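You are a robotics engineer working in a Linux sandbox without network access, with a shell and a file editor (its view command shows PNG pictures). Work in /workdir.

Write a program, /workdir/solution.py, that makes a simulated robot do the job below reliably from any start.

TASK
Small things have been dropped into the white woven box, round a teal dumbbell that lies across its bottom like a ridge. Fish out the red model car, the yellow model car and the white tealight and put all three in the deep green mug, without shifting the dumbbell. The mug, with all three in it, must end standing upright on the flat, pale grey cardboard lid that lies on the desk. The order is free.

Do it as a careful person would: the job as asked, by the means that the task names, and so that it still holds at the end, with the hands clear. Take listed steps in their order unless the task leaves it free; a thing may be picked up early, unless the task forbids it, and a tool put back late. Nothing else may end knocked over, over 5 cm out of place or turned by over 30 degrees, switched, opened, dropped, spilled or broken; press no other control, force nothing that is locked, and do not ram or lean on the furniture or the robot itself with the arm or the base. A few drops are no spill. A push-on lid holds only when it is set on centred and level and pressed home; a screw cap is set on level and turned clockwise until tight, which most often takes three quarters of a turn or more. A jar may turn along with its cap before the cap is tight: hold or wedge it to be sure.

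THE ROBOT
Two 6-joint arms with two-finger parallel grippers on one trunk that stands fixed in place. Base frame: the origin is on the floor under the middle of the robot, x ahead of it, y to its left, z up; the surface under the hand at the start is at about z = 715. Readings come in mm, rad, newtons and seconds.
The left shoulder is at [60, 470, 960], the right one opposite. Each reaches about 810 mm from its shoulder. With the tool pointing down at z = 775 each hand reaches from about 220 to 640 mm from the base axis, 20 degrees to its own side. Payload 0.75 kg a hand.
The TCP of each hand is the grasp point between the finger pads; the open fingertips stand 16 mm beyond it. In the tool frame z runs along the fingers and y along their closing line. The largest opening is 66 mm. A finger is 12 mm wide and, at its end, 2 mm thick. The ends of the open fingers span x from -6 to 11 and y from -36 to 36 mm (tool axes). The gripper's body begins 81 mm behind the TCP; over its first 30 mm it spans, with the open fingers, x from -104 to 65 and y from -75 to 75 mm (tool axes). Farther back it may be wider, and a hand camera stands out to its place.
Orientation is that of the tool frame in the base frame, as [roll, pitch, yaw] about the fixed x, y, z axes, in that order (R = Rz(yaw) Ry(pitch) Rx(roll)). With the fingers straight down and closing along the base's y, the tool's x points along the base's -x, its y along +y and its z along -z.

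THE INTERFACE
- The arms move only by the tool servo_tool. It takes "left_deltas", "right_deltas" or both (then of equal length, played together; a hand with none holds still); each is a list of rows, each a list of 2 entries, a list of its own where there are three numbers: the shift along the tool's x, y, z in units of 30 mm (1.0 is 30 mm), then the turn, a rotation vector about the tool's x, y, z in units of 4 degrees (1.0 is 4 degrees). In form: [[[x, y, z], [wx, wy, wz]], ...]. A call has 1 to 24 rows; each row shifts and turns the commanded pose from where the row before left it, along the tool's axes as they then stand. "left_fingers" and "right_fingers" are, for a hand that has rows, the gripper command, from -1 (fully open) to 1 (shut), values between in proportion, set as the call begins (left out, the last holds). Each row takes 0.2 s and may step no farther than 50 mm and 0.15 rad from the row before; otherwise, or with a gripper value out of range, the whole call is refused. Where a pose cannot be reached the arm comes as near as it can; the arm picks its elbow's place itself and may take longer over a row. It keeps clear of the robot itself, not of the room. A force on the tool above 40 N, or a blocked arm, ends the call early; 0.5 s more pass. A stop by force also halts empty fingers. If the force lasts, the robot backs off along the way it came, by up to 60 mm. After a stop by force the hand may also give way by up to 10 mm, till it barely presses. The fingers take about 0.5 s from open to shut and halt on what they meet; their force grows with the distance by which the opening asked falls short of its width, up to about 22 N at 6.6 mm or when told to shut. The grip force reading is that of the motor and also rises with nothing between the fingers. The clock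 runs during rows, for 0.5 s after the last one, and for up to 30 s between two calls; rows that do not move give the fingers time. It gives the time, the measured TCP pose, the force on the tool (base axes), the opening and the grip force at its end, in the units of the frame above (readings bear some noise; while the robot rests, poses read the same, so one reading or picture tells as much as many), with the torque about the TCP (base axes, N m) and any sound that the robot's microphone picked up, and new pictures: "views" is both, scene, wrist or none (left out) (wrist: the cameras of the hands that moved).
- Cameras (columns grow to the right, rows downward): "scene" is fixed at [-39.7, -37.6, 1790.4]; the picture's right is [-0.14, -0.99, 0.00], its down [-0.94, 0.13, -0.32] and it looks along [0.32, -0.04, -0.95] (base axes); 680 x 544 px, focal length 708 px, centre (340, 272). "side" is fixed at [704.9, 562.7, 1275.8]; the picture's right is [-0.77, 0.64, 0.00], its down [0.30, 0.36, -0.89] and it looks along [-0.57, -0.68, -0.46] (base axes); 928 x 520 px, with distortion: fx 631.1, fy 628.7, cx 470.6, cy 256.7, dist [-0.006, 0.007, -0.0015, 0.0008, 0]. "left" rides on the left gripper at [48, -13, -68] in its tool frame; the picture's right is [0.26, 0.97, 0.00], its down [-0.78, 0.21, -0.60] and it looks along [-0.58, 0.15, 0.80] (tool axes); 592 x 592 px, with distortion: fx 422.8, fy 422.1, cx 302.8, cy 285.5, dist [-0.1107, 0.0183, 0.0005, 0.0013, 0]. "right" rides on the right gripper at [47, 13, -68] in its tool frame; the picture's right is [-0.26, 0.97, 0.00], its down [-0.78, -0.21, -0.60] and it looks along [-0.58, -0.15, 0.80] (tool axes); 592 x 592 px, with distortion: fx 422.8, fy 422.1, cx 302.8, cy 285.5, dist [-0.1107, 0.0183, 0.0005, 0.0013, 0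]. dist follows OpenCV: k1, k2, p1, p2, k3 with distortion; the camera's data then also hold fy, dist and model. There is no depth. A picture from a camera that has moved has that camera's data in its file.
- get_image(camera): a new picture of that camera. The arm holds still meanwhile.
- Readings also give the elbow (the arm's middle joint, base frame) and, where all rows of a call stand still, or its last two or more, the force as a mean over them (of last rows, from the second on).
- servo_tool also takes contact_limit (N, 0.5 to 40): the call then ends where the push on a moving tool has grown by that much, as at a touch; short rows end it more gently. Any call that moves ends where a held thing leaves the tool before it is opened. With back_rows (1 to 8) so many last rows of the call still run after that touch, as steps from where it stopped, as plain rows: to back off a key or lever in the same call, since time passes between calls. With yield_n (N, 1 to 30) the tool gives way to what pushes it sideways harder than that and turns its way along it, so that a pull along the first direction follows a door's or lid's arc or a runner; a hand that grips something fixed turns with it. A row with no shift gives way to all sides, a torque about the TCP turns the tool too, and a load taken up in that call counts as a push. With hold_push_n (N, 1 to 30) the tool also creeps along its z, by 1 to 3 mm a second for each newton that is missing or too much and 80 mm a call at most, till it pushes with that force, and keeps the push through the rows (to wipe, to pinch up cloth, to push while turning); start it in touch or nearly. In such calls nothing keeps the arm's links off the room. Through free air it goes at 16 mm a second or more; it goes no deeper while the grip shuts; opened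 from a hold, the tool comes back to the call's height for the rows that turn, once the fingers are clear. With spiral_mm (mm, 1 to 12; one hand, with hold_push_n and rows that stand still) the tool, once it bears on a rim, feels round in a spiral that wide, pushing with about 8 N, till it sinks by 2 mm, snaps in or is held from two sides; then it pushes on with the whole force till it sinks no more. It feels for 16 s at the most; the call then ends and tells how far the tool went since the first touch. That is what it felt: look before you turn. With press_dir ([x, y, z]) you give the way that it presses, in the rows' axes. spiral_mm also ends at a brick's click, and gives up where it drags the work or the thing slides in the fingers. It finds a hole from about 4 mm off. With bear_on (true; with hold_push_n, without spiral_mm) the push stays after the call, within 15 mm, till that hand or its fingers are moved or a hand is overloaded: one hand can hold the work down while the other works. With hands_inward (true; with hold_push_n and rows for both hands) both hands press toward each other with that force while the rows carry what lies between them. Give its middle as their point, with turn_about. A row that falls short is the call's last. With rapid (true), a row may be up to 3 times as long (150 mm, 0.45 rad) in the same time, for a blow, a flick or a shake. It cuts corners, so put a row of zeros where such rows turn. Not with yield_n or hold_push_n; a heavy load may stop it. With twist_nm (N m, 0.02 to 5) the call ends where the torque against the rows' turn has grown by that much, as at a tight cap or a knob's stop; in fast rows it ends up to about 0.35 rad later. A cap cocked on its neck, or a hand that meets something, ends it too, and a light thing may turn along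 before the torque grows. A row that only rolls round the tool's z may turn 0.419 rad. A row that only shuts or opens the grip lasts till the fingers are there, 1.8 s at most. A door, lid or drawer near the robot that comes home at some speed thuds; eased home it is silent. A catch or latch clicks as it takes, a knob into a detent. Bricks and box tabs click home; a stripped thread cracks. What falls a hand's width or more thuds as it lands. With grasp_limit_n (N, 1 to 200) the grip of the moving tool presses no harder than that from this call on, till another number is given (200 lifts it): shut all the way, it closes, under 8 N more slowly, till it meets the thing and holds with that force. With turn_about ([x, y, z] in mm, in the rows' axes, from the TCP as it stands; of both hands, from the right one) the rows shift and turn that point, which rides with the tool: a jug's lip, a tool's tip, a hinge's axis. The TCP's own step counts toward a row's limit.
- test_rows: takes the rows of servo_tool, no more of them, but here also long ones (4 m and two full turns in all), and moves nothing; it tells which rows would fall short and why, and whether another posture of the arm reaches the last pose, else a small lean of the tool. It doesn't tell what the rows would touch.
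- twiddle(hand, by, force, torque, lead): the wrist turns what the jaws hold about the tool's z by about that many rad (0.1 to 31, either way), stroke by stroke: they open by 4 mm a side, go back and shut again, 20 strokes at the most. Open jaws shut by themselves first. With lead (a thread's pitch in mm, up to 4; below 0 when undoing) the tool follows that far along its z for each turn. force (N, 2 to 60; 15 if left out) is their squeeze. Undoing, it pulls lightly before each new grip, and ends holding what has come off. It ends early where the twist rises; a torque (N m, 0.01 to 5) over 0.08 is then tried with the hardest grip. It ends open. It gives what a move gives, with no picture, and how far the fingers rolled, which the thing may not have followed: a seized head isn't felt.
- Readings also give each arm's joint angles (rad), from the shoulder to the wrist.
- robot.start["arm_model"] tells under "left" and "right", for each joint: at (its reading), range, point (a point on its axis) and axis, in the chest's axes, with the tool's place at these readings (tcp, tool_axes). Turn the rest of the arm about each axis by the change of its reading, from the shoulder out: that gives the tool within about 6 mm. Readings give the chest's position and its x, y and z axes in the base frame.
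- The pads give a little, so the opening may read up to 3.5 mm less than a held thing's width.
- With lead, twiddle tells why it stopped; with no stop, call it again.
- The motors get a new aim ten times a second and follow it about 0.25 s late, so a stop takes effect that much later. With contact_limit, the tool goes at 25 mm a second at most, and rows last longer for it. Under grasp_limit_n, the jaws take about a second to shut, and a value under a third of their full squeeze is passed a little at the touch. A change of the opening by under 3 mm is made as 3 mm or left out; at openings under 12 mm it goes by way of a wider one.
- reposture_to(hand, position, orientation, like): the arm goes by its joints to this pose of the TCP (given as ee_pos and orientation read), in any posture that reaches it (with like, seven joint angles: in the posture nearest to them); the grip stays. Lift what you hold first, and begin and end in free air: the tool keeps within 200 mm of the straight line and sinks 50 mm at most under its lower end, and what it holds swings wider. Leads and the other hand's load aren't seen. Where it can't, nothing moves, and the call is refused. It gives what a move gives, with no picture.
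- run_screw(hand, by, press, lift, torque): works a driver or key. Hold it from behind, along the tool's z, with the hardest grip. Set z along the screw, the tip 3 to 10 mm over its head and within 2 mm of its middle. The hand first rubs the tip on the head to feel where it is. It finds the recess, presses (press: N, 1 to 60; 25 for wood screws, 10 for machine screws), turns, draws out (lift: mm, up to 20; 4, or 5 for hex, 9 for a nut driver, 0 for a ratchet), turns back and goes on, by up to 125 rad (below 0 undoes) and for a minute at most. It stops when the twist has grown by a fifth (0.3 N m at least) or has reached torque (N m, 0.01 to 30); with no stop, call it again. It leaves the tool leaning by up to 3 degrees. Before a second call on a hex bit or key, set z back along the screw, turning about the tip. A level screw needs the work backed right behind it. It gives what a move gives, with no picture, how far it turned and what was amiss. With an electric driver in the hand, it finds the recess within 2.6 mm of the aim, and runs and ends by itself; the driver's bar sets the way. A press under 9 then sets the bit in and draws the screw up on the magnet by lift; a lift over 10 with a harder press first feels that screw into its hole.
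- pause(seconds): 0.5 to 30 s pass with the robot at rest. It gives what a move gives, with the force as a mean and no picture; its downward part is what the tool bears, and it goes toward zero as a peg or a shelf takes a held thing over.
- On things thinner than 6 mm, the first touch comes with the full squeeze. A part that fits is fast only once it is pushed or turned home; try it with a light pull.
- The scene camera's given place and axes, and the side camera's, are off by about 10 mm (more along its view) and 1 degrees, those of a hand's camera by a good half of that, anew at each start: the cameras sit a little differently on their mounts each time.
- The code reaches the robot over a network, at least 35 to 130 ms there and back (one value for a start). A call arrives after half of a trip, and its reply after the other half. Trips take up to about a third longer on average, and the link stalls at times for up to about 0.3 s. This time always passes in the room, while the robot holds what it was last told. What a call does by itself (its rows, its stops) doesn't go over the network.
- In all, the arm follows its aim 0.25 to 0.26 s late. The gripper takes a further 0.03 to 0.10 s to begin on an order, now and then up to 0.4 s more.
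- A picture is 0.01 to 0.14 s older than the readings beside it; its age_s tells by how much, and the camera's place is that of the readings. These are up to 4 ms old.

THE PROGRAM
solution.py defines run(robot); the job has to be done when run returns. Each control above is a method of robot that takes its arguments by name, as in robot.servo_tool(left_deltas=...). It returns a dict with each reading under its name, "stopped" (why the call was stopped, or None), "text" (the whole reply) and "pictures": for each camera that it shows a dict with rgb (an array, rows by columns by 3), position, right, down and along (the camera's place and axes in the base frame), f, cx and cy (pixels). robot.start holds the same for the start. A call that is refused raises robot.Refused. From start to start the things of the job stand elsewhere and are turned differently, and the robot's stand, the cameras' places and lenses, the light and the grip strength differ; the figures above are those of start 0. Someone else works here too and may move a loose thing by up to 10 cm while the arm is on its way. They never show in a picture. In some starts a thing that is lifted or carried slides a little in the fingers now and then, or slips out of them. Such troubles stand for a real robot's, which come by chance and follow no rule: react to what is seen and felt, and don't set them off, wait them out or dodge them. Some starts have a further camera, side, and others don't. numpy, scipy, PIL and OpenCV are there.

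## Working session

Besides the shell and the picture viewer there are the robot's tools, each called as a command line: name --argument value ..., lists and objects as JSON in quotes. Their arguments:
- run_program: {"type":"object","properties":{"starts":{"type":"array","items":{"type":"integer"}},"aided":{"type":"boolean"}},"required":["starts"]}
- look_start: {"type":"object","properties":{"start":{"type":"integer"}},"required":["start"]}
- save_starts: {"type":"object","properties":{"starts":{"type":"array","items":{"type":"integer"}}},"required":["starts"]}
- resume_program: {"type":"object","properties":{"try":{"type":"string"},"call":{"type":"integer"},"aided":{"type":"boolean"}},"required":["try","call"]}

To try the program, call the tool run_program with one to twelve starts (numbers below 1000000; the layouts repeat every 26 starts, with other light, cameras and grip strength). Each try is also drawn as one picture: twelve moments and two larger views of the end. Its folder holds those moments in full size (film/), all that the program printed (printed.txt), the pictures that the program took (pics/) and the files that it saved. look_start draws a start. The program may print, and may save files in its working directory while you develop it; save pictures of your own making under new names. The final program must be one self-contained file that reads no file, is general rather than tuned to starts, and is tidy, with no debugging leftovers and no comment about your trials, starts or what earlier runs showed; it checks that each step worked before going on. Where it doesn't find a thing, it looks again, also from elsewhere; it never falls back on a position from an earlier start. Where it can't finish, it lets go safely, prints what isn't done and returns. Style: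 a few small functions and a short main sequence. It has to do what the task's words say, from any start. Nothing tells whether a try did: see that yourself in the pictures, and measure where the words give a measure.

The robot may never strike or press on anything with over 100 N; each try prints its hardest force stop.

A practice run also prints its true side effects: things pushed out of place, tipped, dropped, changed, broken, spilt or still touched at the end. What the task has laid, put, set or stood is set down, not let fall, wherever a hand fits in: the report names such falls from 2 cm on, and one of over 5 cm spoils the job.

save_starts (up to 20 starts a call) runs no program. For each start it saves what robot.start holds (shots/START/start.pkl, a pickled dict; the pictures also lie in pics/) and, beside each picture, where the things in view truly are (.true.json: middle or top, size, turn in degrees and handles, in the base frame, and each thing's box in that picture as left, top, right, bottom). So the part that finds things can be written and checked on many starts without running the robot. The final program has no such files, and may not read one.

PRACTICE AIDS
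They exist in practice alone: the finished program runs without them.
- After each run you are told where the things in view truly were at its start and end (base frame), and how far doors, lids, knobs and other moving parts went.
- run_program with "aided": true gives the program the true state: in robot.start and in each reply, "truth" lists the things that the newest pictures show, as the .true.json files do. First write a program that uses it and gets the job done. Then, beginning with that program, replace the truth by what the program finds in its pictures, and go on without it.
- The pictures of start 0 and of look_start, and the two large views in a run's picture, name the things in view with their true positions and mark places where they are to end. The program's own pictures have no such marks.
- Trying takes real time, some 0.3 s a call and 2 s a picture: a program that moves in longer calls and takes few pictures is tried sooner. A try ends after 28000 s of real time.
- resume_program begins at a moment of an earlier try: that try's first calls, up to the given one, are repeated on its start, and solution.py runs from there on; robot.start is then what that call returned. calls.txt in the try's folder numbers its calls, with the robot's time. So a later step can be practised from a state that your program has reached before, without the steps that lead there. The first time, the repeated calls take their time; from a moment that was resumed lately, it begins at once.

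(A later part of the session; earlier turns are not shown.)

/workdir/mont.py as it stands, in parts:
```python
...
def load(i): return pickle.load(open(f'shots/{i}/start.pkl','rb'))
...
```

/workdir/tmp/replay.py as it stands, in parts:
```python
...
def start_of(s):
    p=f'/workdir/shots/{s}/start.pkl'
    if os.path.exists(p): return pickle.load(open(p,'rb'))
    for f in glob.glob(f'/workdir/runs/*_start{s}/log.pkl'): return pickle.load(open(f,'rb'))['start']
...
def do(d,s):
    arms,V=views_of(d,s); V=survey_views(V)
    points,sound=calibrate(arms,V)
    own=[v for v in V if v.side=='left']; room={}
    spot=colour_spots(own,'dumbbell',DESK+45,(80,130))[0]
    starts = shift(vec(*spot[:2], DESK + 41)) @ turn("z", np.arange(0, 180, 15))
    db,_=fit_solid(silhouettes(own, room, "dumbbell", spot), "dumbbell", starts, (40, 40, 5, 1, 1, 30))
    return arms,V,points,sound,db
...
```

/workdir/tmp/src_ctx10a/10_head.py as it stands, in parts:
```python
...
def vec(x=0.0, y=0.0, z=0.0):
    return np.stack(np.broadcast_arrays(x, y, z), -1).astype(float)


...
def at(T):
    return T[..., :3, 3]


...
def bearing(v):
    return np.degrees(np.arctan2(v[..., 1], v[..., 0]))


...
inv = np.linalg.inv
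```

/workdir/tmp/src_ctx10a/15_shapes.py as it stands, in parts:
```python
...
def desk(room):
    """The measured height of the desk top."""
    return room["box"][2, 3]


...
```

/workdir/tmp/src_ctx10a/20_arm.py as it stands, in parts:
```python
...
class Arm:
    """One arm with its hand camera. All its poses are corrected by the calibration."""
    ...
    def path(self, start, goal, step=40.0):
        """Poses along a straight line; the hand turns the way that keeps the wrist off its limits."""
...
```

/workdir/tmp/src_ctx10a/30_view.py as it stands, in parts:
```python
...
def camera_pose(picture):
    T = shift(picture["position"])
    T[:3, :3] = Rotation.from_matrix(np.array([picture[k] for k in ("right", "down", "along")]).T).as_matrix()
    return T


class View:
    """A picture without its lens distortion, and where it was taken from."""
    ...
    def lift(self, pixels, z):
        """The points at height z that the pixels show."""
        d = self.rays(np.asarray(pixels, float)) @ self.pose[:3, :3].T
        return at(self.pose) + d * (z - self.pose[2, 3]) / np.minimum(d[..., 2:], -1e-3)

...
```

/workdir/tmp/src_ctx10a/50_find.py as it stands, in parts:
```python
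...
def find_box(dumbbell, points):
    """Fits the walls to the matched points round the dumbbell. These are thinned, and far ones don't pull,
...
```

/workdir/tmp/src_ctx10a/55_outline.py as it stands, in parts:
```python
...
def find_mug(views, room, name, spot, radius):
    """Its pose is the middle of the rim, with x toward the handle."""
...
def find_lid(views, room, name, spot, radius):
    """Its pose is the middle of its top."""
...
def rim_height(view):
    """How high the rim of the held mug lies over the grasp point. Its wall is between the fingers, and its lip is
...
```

View /workdir/runs/047_start40050/film.png

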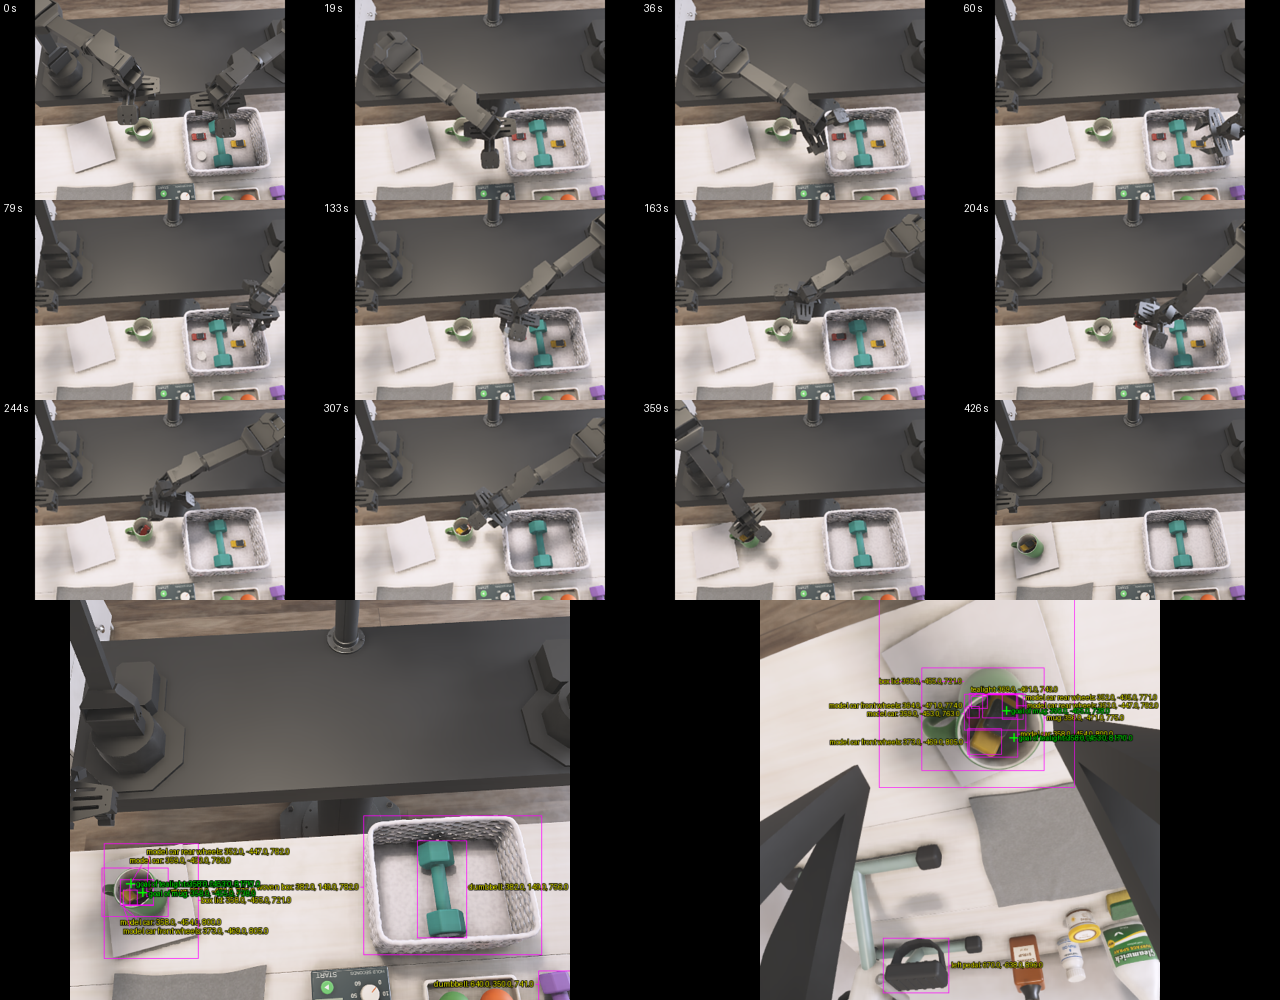

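```bash
cd /workdir && ls runs/047_start40050 runs/047_start40050/pics | head -80; cat runs/047_start40050/printed.txt; sed -n 1,5p runs/047_start40050/calls.txt | cut -c1-400; cat tmp/sheet.py; cat src/20_arm.py
```

```text
runs/047_start40050:
calls.txt
film
film.png
pics
printed.txt
solution.py

runs/047_start40050/pics:
000_left.json
000_left.png
000_right.json
000_right.png
000_scene.json
000_scene.png
000_side.json
000_side.png
007_scene.json
007_scene.png
009_right.json
009_right.png
012_right.json
012_right.png
014_right.json
014_right.png
017_right.json
017_right.png
019_right.json
019_right.png
022_right.json
022_right.png
024_right.json
024_right.png
027_right.json
027_right.png
029_right.json
029_right.png
031_right.json
031_right.png
034_right.json
034_right.png
038_left.json
038_left.png
041_left.json
041_left.png
043_left.json
043_left.png
046_left.json
046_left.png
048_left.json
048_left.png
051_left.json
051_left.png
053_left.json
053_left.png
056_left.json
056_left.png
058_left.json
058_left.png
061_left.json
061_left.png
063_left.json
063_left.png
072_left.json
072_left.png
080_left.json
080_left.png
087_left.json
087_left.png
092_left.json
092_left.png
098_left.json
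098_left.png
100_left.json
100_left.png
105_left.json
105_left.png
108_left.json
108_left.png
115_left.json
1 1.6 s servo_tool
2 6.4 s servo_tool
3 8.0 s servo_tool
4 11.9 s servo_tool
5 12.0 s get_image
import glob,sys
from PIL import Image, ImageDraw
d,lo,hi=sys.argv[1],int(sys.argv[2]),int(sys.argv[3])
fs=[f for f in sorted(glob.glob(d+'/pics/*.png')) if lo<=int(f.split('/')[-1][:3])<=hi]
n=8;s=222
W=Image.new('RGB',(n*s,(len(fs)+n-1)//n*s))
for k,f in enumerate(fs):
    im=Image.open(f).convert('RGB').resize((s,s)); ImageDraw.Draw(im).text((4,4),f.split('/')[-1],fill=(255,0,0)); W.paste(im,(k%n*s,k//n*s))
W.save(sys.argv[4] if len(sys.argv)>4 else 'tmp/o.png')


# ---------------------------------------------------------------- the arms

JOINT_RANGE = np.array([(-120, 11, 36, -100, 15, -168), (120, 150, 150, 100, 122, 168)])
LAG_RANGE = np.array([(-1, -1.4, -2.5, -1.5, -1.5, -1.5), (1, 4, 1.5, 1.5, 1.5, 1.5)])
BACKLASH = np.array([0.15, 2.0, 0.7, 0, 0, 0])  # by how much friction changes a joint's lag when it turns back
STILL = [[0, 0, 0], [0, 0, 0]]


def rows_between(a, b):
    """The rows for servo_tool that lead from one pose to another."""
    way, twist = at(b) - at(a), Rotation.from_matrix(a[:3, :3].T @ b[:3, :3]).as_rotvec(degrees=True)
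    parts = int(max(norm(twist) / 8, norm(way) / 48)) + 1
    axes = (a @ spin(np.outer(np.arange(parts) / parts, twist)))[:, :3, :3]
    return [[step.tolist(), (twist / 4 / parts).tolist()] for step in way @ axes / 30 / parts]


def lifted(pose):
    return shift(vec(z=np.maximum(HOVER - pose[..., 2, 3], 0))) @ pose


class Arm:
    """One arm with its hand camera. All its poses are corrected by the calibration."""

    def __init__(self, robot, side):
        self.robot, self.side, self.reply = robot, side, robot.start
        model = robot.start["arm_model"][side]
        shoulder, elbow, wrist = np.array(model["point"])[[1, 3, 5]]
        self.shoulder = shoulder + robot.start["chest position"]
        self.links = norm(np.diff([shoulder, elbow, wrist, model["tcp"]], axis=0))
        self.mount = self.nominal_mount = inv(self.reading) @ camera_pose(robot.start["pictures"][side])
        self.offsets, self.parked, self.other = np.zeros(6), False, None
        self.taken = None                       # the pose and opening from which the fingers were shut
        self.start_anew()

    def start_anew(self):
        self.sent = self.reading                # the last commanded pose
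        self.ways = np.zeros(6)                 # the way that each joint last turned

    def joints(self, T):
        """Heading, rise of the upper arm, bend of the elbow, and roll, pitch, roll of the wrist."""
        upper, fore, hand = self.links
        wrist = at(T) - hand * T[..., :3, 2] - self.shoulder
        span = np.minimum(norm(wrist), upper + fore)
        rise = np.degrees(np.arcsin(wrist[..., 2] / norm(wrist)))
        above, below = (angle((a * a + span ** 2 - b * b) / (2 * a * span)) for a, b in ((upper, fore), (fore, upper)))
        rest = turn("y", rise - below) @ turn("z", -bearing(wrist)) @ T @ turn("y", -90)
        angles = Rotation.from_matrix(rest[..., :3, :3].reshape(-1, 3, 3)).as_euler("XYX", degrees=True)
        return np.concatenate([vec(bearing(wrist), rise + above, above + below), angles.reshape(wrist.shape)], -1)

    def forward(self, q):
        upper, fore, hand = (shift(vec(length)) for length in self.links)
        heading, rise, bend, roll, pitch, twist = np.moveaxis(q, -1, 0)
        return (shift(self.shoulder) @ turn("z", heading) @ turn("y", -rise) @ upper @ turn("y", bend) @ fore
                @ turn("x", roll) @ turn("y", pitch) @ turn("x", twist) @ hand @ turn("y", 90))

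    def spare(self, T):
        """How far the joints stay from their limits; below zero the pose is out of reach."""
        q = self.joints(T) - self.offsets
        return np.minimum(q - JOINT_RANGE[0], JOINT_RANGE[1] - q).min(-1)

    @property
    def reading(self):
        T = shift(self.reply[self.side + "_ee_pos"])
        T[:3, :3] = Rotation.from_euler("xyz", self.reply[self.side + "_orientation"]).as_matrix()
        return T

    @property
    def pose(self):
        return self.forward(self.joints(self.reading) + self.offsets)

    @property
    def opening(self):
        return self.reply[self.side + "_gripper_width"]

    @property
    def holds(self):
        return self.taken is not None and self.opening > 1.5

    def path(self, start, goal, step=40.0):
        """Poses along a straight line; the hand turns the way that keeps the wrist off its limits."""
        q0, q1 = self.joints(start), self.joints(goal)
        count = int(max(norm(at(goal) - at(start)) / step, abs(q1 - q0).sum() / 12)) + 1
        part = np.linspace(0, 1, count + 1)[:, None]
        poses = self.forward(q0 + part * (q1 - q0))
        poses[:, :3, 3] = at(start) + part * (at(goal) - at(start))
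        return poses

    def play(self, rows, **more):
        for k in range(0, len(rows), 24):
            self.reply = self.robot.servo_tool(**{self.side + "_deltas": rows[k:k + 24]}, **more)
            if self.reply["stopped"]:
                self.start_anew()
                return False
        return True

    def move(self, goal, step=40.0):
        """One move to the goal that allows for the joints' lag. False if it was stopped."""
        q = self.joints(self.path(self.pose, goal, step)) - self.offsets
        ways = np.where(abs(q[-1] - q[-2]) > 0.1, np.sign(q[-1] - q[-2]), self.ways)
        lag = self.joints(self.sent) - self.joints(self.reading) + BACKLASH * (ways - self.ways) / 2
        poses = self.forward(q + np.clip(lag, *LAG_RANGE))
        poses[0] = self.sent
        self.sent, self.ways = poses[-1], ways
        return self.play([row for a, b in zip(poses, poses[1:]) for row in rows_between(a, b)])

    def reach(self, goal, step=40.0, within=1.3):
        """Moves, and makes up for what the soft joints fall short. False if stopped or held up."""
        miss = np.inf
        for _ in range(4):
            if not self.move(goal, step):
                return False
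            before, miss = miss, norm((at(goal) - at(self.pose)) * (1, 1, 0.5))
            if miss < within or miss > max(0.8 * before, within + 3):
                break
        return miss < within + 3

    def travel(self, goal):
        """Rises clear of everything on the desk and goes to a pose up there, with the other arm out of the way."""
        if not self.other.parked:
            self.other.park()
        self.parked = False
        return self.rise() and self.move(goal)

    def rise(self):
        pose = self.pose
        return pose[2, 3] > HOVER - 15 or self.reach(lifted(pose), 25, within=8)

    def park(self):
        self.rise()
        self.parked = self.move(shift([300, self.shoulder[1], 1000]) @ downward(0))

    def grip(self, opening):
        self.taken = (self.pose, self.opening) if opening == 0 else None
        self.play([STILL] * 5, **{self.side + "_fingers": float(np.clip(1 - opening / 33, -1, 1))})

    def settle(self, goal):
        """Comes down to the goal in short steps, or till what the hand holds stands on something."""
        self.move(shift(10 * UP) @ goal, 8)
        for height in (5, 1, -3):
            if not self.move(shift(height * UP) @ goal, 4) or self.pose[2, 3] > goal[2, 3] + height + 4:
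                break

    def withdraw(self):
        """Sets anything that the hand still holds down where it was taken, then rises and opens."""
        if self.holds:
            pose, opening = self.taken
            over = lifted(pose)
            if self.travel(over) and self.reach(over, within=3) and self.reach(shift(30 * UP) @ pose, 25):
                self.settle(shift(3 * UP) @ pose)
            self.grip(opening)
        self.rise()
        self.grip(66)

    def drag(self, touch, way):
        """Presses lightly down and draws along what the fingertips meet at the pose of the touch, for as long as
        they stay on top of it. Then rises."""
        axes, rows, lowest = self.pose[:3, :3], [STILL] * 12, touch[2, 3] - 13
        for _ in range(4):
            pressed = self.play(rows, hold_push_n=3, press_dir=(-UP @ axes).tolist())
            if not (pressed and lowest < self.pose[2, 3] < touch[2, 3] + 6):
                break
            lowest = max(lowest, self.pose[2, 3] - 9)
            rows = [STILL] * 6 + [[(way @ axes / 30 / 18).tolist(), [0, 0, 0]]] * 6
        self.start_anew()
        self.rise()
        self.stay()

    def stay(self):
        """Makes the measured pose the commanded one, which pressing has shifted by an unknown amount."""
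        position, orientation, like = (self.reply[self.side + k] for k in ("_ee_pos", "_orientation", "_joint angles"))
        self.start_anew()
        self.reply = self.robot.reposture_to(hand=self.side, position=position, orientation=orientation, like=like)

    def look(self):
        return View(self.robot.get_image(camera=self.side)["pictures"][self.side], self)
```

```bash
cd /workdir && python tmp/sheet.py runs/047_start40050 185 260; sed -n 195,256p runs/047_start40050/calls.txt | tr '\n' ';' | sed 's/servo_tool/s/g; s/get_image/IMG/g'; for f in runs/047_start40050/pics/2[0-5]*_right.json; do python -c "
import json,sys,numpy as np
d=json.load(open('$f')); print('$f'[-14:-11],np.round(d['position']))"; done
```

```text
195 349.9 s s;196 350.0 s IMG;197 351.6 s s;198 351.7 s IMG;199 353.3 s s;200 353.3 s IMG;201 354.5 s s;202 355.3 s s;203 356.2 s s;204 357.2 s s;205 359.0 s s;206 360.6 s s;207 362.4 s s;208 364.9 s s;209 364.9 s IMG;210 367.8 s s;211 367.8 s IMG;212 371.8 s s;213 371.8 s IMG;214 374.7 s s;215 374.7 s IMG;216 376.8 s s;217 376.8 s IMG;218 379.8 s s;219 379.8 s IMG;220 383.5 s s;221 385.2 s s;222 386.1 s s;223 387.3 s s;224 387.4 s IMG;225 388.5 s s;226 389.8 s s;227 391.0 s s;228 392.8 s s;229 392.8 s IMG;230 394.2 s s;231 394.3 s IMG;232 395.9 s s;233 395.9 s IMG;234 397.5 s s;235 397.6 s IMG;236 399.2 s s;237 399.3 s IMG;238 400.9 s s;239 400.9 s IMG;240 402.1 s s;241 403.1 s s;242 403.9 s s;243 404.8 s s;244 406.6 s s;245 408.2 s s;246 409.9 s s;247 411.7 s s;248 411.8 s IMG;249 414.8 s s;250 414.9 s IMG;251 419.1 s s;252 419.1 s IMG;253 421.7 s s;254 421.7 s IMG;255 423.1 s s;256 426.1 s s;200 [ 264. -456. 1061.]
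202 [ 397. -385. 1040.]
204 [ 363. -364. 1073.]
206 [ 206. -376. 1044.]
209 [ 274. -180. 1130.]
211 [ 408. -113. 1111.]
217 [ 246. -162.  922.]
223 [ 242. -161.  866.]
225 [ 242. -161.  897.]
227 [ 247. -199.  902.]
229 [ 252. -237.  903.]
231 [ 258. -278.  903.]
233 [ 261. -315.  902.]
243 [ 336. -392. 1062.]
245 [ 316. -535. 1036.]
247 [ 358. -491. 1066.]
249 [ 302. -353. 1042.]
251 [ 293. -323. 1147.]
254 [ 416. -233. 1110.]
259 [ 333. -242.  920.]
```

View /workdir/tmp/o.png

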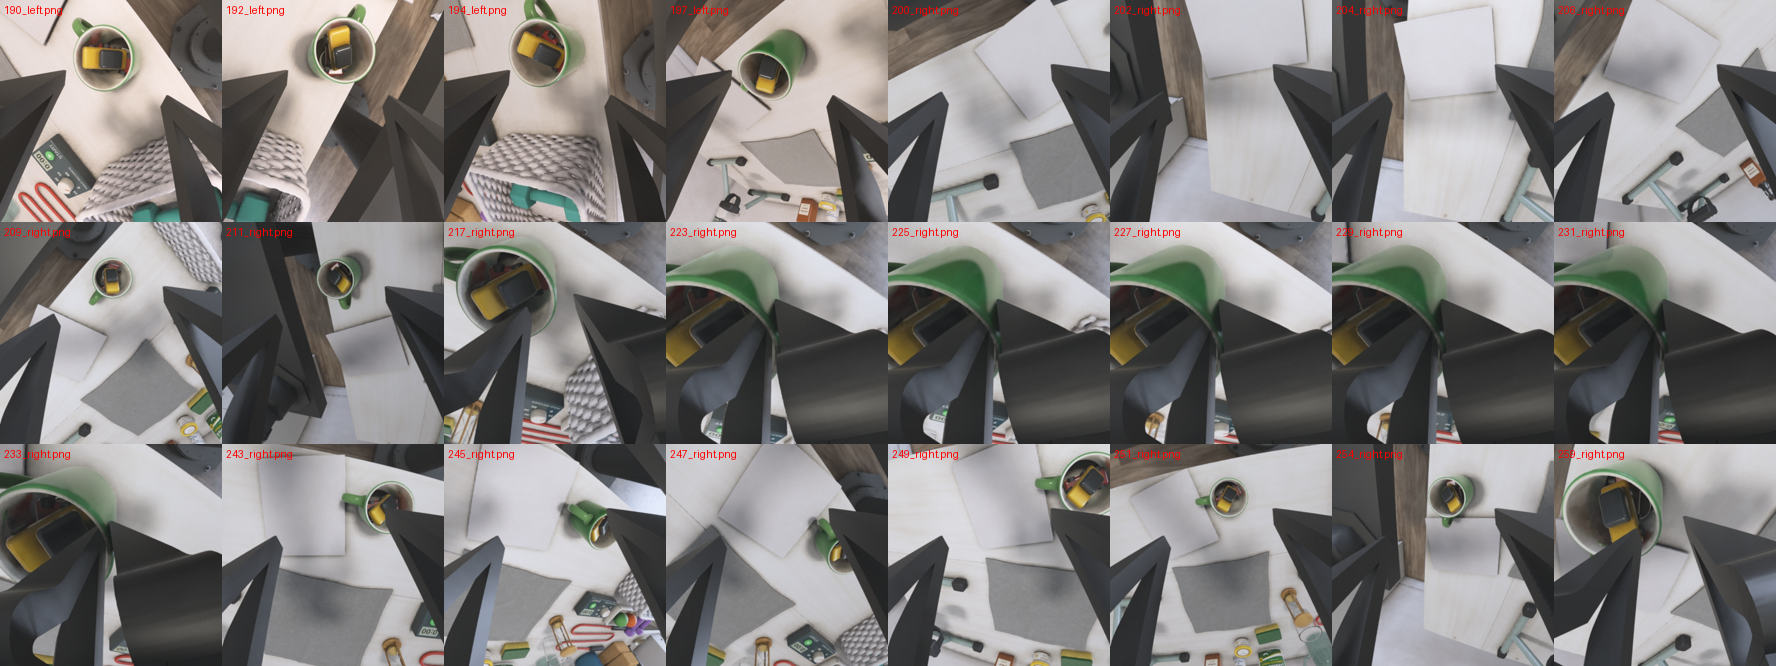

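```bash
cd /workdir && python - <<'EOF'
from PIL import Image, ImageDraw
fs=[f'runs/047_start40050/pics/{n}_right.png' for n in (223,225,227,229,231,233)]
W=Image.new('RGB',(592*3,592*2))
for k,f in enumerate(fs):
    im=Image.open(f).convert('RGB'); ImageDraw.Draw(im).text((4,4),f.split('/')[-1],fill=(255,0,0)); W.paste(im,(k%3*592,k//3*592))
W.save('tmp/o.png')
EOF
cat tmp/replay.py; cat runs/047_start40050/pics/231_right.json; ls runs/047_start40050/film
```

```text
"""offline survey of an unaided run from its pictures"""
import sys; sys.path.insert(0,'/workdir')
from dev import *
import os
from PIL import Image
def start_of(s):
    p=f'/workdir/shots/{s}/start.pkl'
    if os.path.exists(p): return pickle.load(open(p,'rb'))
    for f in glob.glob(f'/workdir/runs/*_start{s}/log.pkl'): return pickle.load(open(f,'rb'))['start']
def views_of(d,s):
    st=start_of(s); rb=types.SimpleNamespace(start=st); arms=[Arm(rb,'left'),Arm(rb,'right')]
    V=[]
    for f in sorted(glob.glob(d+'/pics/*.png')):
        n,cam=os.path.basename(f)[:-4].split('_')
        if int(n)==0 or cam not in('left','right'): continue
        p=json.load(open(f[:-4]+'.json')); p['rgb']=np.array(Image.open(f).convert('RGB'))
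        a=arms[cam=='right']; T=camera_pose(p)@inv(a.nominal_mount)
        a.reply={cam+'_ee_pos':at(T),cam+'_orientation':Rotation.from_matrix(T[:3,:3]).as_euler('xyz'),cam+'_gripper_width':66.}
        v=View(p,a); v.n=int(n); V.append(v)
        if len(V)>=26: break
    return arms,V
def survey_views(V):
    # the first run of right views, then up to 11 left ones
    R=[v for v in V if v.side=='right'][:11]; Lf=[v for v in V if v.side=='left' and v.n>R[0].n][:11]
    return R+Lf
def do(d,s):
    arms,V=views_of(d,s); V=survey_views(V)
    points,sound=calibrate(arms,V)
    own=[v for v in V if v.side=='left']; room={}
    spot=colour_spots(own,'dumbbell',DESK+45,(80,130))[0]
    starts = shift(vec(*spot[:2], DESK + 41)) @ turn("z", np.arange(0, 180, 15))
    db,_=fit_solid(silhouettes(own, room, "dumbbell", spot), "dumbbell", starts, (40, 40, 5, 1, 1, 30))
    return arms,V,points,sound,db
if __name__=='__main__':
    d=sys.argv[1]; s=int(d.split('start')[1])
    arms,V,points,sound,db=do(d,s)
    B=find_box(db,points)
    print(len(V),len(points),sound,at(db),at(B),bearing(B[:3,0]))
    pickle.dump((points,db),open('/workdir/tmp/pts.pkl','wb'))
{"position": [258.3, -277.7, 903.4], "right": [-0.5551, 0.831, -0.039], "down": [0.6753, 0.4775, 0.5621], "along": [0.4856, 0.2856, -0.8262], "f": 422.8, "cx": 302.8, "cy": 285.5, "fy": 422.1, "dist": [-0.1107, 0.0183, 0.0005, 0.0013, 0], "model": "radial", "age_s": 0.025}00_0s.png
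01_19s.png
02_36s.png
03_60s.png
04_79s.png
05_133s.png
06_163s.png
07_204s.png
08_244s.png
09_307s.png
10_359s.png
11_426s.png
```

View /workdir/tmp/o.png

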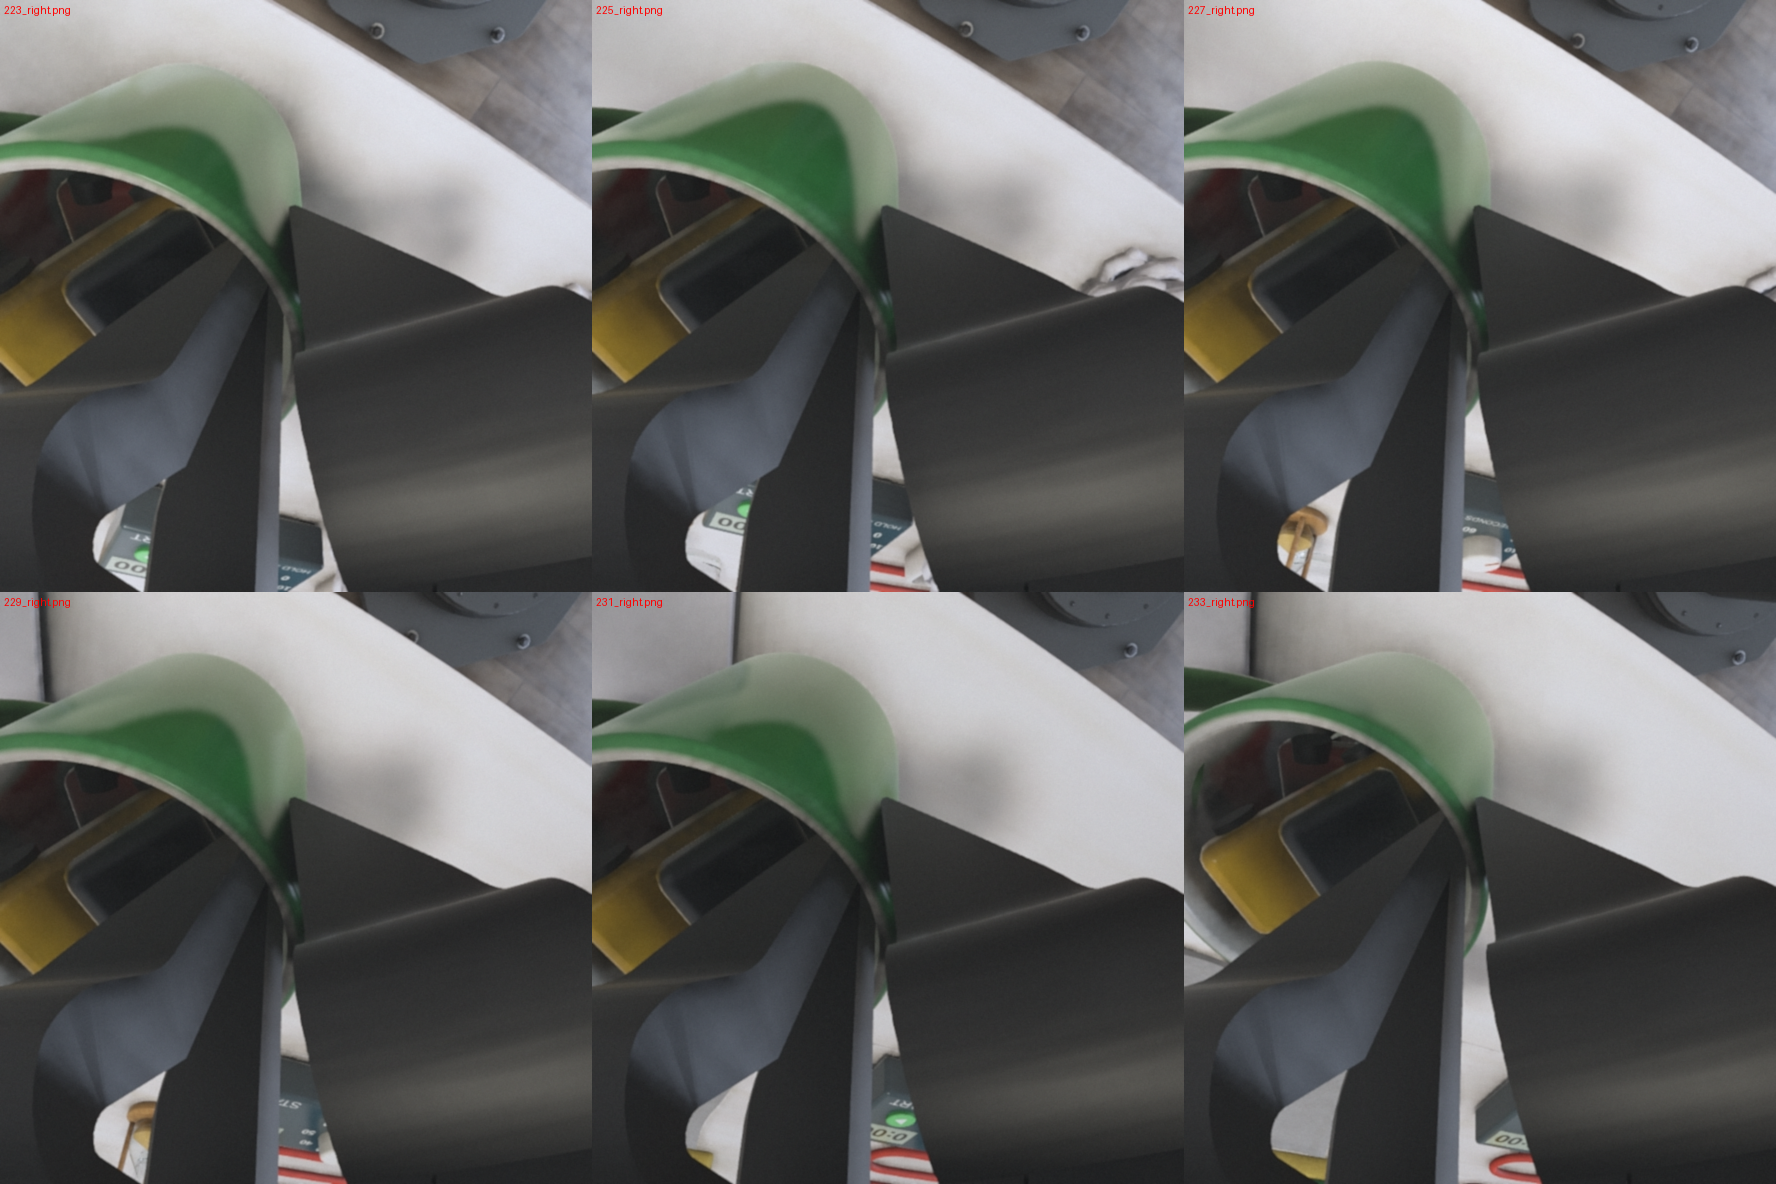

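save_starts --starts '[40050,40046,40043]'

```text
shots/40050: start.pkl, pics/000_scene.true.json, pics/000_right.true.json, pics/000_left.true.json, pics/000_side.true.json
shots/40046: start.pkl, pics/000_scene.true.json, pics/000_right.true.json, pics/000_left.true.json, pics/000_side.true.json
shots/40043: start.pkl, pics/000_scene.true.json, pics/000_right.true.json, pics/000_left.true.json, pics/000_side.true.json
```

```bash
cd /workdir && cat > tmp/r50.py <<'EOF'
from replay import *
d='/workdir/runs/047_start40050'; s=40050
arms,V,points,sound,db=do(d,s)
B=find_box(db,points); print(at(db),at(B),bearing(B[:3,0]),arms[0].offsets,arms[1].offsets)
pickle.dump(([(a.offsets,a.mount) for a in arms],db,B),open('/workdir/tmp/cal%d.pkl'%s,'wb'))
EOF
cat >> tmp/replay.py <<'EOF'

def calibrated(d):
    """arms, room and a picture loader for an unaided run"""
    s=int(d.split('start')[1]); f='/workdir/tmp/cal%s_%d.pkl'%(d.split('/')[-1][:3],s)
    if not os.path.exists(f):
        arms,V,points,sound,db=do(d,s)
        pickle.dump(([(a.offsets,a.mount) for a in arms],db,find_box(db,points)),open(f,'wb'))
    C,db,B=pickle.load(open(f,'rb'))
    rb=types.SimpleNamespace(start=start_of(s)); arms=[Arm(rb,'left'),Arm(rb,'right')]
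    for a,(o,m) in zip(arms,C): a.offsets,a.mount=o,m
    def view(n,opening=66.):
        f=glob.glob(d+'/pics/%03d_*.png'%n)[0]; cam=f[:-4].split('_')[-1]
        p=json.load(open(f[:-4]+'.json')); p['rgb']=np.array(Image.open(f).convert('RGB'))
        a=arms[cam=='right']; T=camera_pose(p)@inv(a.nominal_mount)
        a.reply={cam+'_ee_pos':at(T),cam+'_orientation':Rotation.from_matrix(T[:3,:3]).as_euler('xyz'),cam+'_gripper_width':opening}
        v=View(p,a); v.n=n; v.tool=a.pose; return v
    return arms,{'dumbbell':db,'box':B},view
EOF
cat > tmp/r50.py <<'EOF'
from replay import *
arms,room,view=calibrated('/workdir/runs/047_start40050'); print(at(room['box']))
for ns in ((200,202),(204,206),(209,211),(243,245),(247,249),(251,254)):
    V=[view(n) for n in ns]
    l=find_lid(V,room,'lid',vec(340,-400),170); m=find_mug(V,room,'mug',vec(330,-280),170)
    print(ns,None if l is None else (at(l),round(float(bearing(l[:3,0])))),None if m is None else at(m))
for n in (223,225,227,229,231,233):
    v=view(n,4.); print(n,at(v.tool),rim_height(v),v.tool[:3,2].round(3)*100)
for n,px in ((229,[(41,10),(45,100)]),(231,[(146,10),(143,60)]),(233,[(68,10),(66,75)])):
    v=view(n,4.); p=json.load(open('/workdir/runs/047_start40050/pics/%d_right.json'%n))
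    u=cv2.undistortPoints(np.array(px,float)[:,None],v.K,np.array(p['dist']),P=v.K)[:,0]
    print(n,v.lift(u,desk(room)+13))
EOF
cd tmp && python r50.py
```

```text
[385.9 149.2 715.8]
(200, 202) (array([ 342.9, -389.6,  727.8]), 105) None
(204, 206) (array([ 343.1, -390.6,  727.8]), 106) None
(209, 211) (array([ 342.4, -390.8,  729.3]), 106) [ 312.7 -161.6  810.6]
(243, 245) (array([ 365. , -453.6,  728.7]), 102) [ 328.7 -306.7  811.6]
(247, 249) (array([ 364. , -456. ,  730.4]), 102) [ 330.1 -307.6  811.2]
(251, 254) (array([ 365.9, -454.4,  727.9]), 102) [ 333.2 -304.5  812.5]
223 [ 285.3 -129.8  799.1] 14 [  -1.1   -0.4 -100. ]
225 [ 284.9 -129.4  830.5] 15 [  -1.    -0.3 -100. ]
227 [ 290.1 -168.1  834.9] 14 [  -1.4   -0.8 -100. ]
229 [ 296.  -205.7  835.5] 15 [  -1.1   -0.3 -100. ]
231 [ 301.9 -246.   835.7] 15 [  -0.8    0.1 -100. ]
233 [ 305.4 -283.5  833.9] 1 [  -0.8    0.1 -100. ]
229 [[ 297.8 -309.5  728.8]
 [ 330.  -301.4  728.8]]
231 [[ 288.2 -313.5  728.8]
 [ 305.1 -308.9  728.8]]
233 [[ 302.8 -376.7  728.8]
 [ 325.7 -372.1  728.8]]
```

View /workdir/runs/047_start40050/film/10_359s.png

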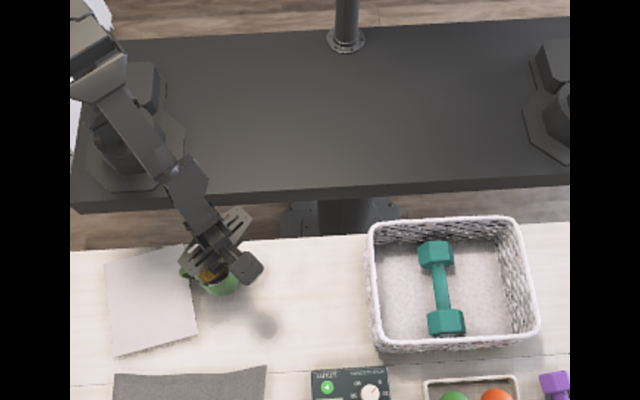

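```bash
cd /workdir && grep -H "MOVED.*lid" runs/*/trace.txt | cut -c1-200 | head -40; echo; grep -H "MOVED mug" runs/*/trace.txt | awk -F: '{print $1}' | uniq -c | sort -rn | head -5
```

```text
     12 runs/011_start46/trace.txt
     11 runs/011_start36/trace.txt
     11 runs/011_start35/trace.txt
     11 runs/011_start32/trace.txt
     10 runs/011_start31/trace.txt
run 011 (starts 27,28,29,31-36,46): 7 ok; 32,34 died inside find_lid (memory? 4GB shared); 33 yellow car slid to corner (-86,109) -> needs rake. Mover slides ONE loose thing (never mug so far) over ~1s, stops at walls; yellow often ends in corner. Slip in 31 (tealight fell next to red car; 4 failed picks, 52N).
Arm stiffness ~1.3N/mm, friction ~+-12N (shoulder dead zone 2.1-2.6deg, elbow 1.2). Cars may stand vertical side by side in mug (fine). find_in_mug pose unreliable for height. tmp/sub.py: sub(), between() edit helpers. rep.py RUN = summary (keep terse!). run_program reply ~1.5k tokens/start.
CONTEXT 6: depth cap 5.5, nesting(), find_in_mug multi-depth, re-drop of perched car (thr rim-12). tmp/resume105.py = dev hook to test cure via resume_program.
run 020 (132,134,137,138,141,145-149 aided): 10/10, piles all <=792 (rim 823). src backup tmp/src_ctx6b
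```

```bash
cd /workdir && for f in $(grep -l "rim_height" runs/*/trace.txt); do echo $f; grep "MOVED mug\|rim_height" $f | cut -c1-130 | head -24; done | head -90; ls runs | tr '\n' ' ' | sed 's/_start/_/g' | cut -c1-3000
```

```text
003_0 004_15 005_0 005_20 005_7 006_0 006_4 006_8 007_15 008_0 008_11 008_15 008_17 008_2 008_20 008_4 008_8 009_15 009_4 010_4 010_8 011_27 011_28 011_29 011_31 011_32 011_33 011_34 011_35 011_36 011_46 012_33 013_33 014_53 014_57 014_59 014_67 014_69 014_72 015_53 015_57 015_59 015_67 015_69 015_74 016_53 016_57 016_59 016_67 016_69 017_104 017_105 017_107 017_109 017_110 017_113 017_114 017_116 017_117 017_118 018_105 019_105 020_132 020_134 020_137 020_138 020_141 020_145 020_146 020_147 020_148 020_149 021_177 021_178 021_179 021_180 022_1001 022_181 022_2002 022_3003 022_4004 022_5005 022_6006 022_7007 022_8019 022_9020 023_10011 023_10012 023_10013 023_10014 023_10015 023_10016 023_10017 023_10018 023_10019 023_10020 023_10022 023_10024 024_10024 025_10024 026_10024 027_10024 028_10024 029_10025 029_10026 029_10027 029_10028 029_10029 029_10030 029_520031 029_520047 029_730031 029_730034 029_911117 029_911124 030_730031 031_730031 032_10024 032_10027 032_10030 032_730031 033_10030 033_20021 033_20024 033_20033 033_20040 033_730031 034_30030 034_30031 034_30032 034_30033 034_30034 034_30035 034_30036 034_30037 034_30038 034_30039 034_30040 034_30041 035_30030 036_30030 037_30030 038_30042 038_30043 038_30044 038_30045 038_30046 038_30047 038_30048 038_30049 038_30050 038_30051 038_30052 038_30053 039_30049 040_30049 041_30049 045_20041 045_20042 045_20043 046_20044 046_20045 046_20046 046_20047 047_40040 047_40041 047_40042 047_40043 047_40044 047_40045 047_40046 047_40047 047_40048 047_40049 047_40050 047_40051 
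```

```bash
cd /workdir && cat > tmp/probe.py <<'EOF'
import numpy as np
from scipy.spatial.transform import Rotation
def show(tag,r):
    print(tag,r.get('time_s'),r.get('right_ee_pos'),r.get('right_gripper_width'),r.get('right_wrist_force'),r.get('stopped'))
    for t in r.get('truth',[]):
        if t['name'] in('mug','box lid'): print('    ',{k:v for k,v in t.items() if k not in('box','size','handles')})
def run(robot):
    show('start',robot.start)
    print([l for l in robot.start['text'].split('\n') if 'sound' in l.lower() or 'hear' in l.lower()])
    show('img',robot.get_image(camera='scene'))
    r=robot.start; R=Rotation.from_euler('xyz',r['right_orientation']).as_matrix()
    way=np.array([5.5,-38.2,0])@R/30/4
    for k in range(8):
        r=robot.servo_tool(right_deltas=[[way.tolist(),[0,0,0]]],views='both')
        show(k,r); print([l for l in r['text'].split('\n') if 'sound' in l.lower() or 'hear' in l.lower()])
EOF
cp tmp/probe.py solution.py
```

```text
(no output)
```

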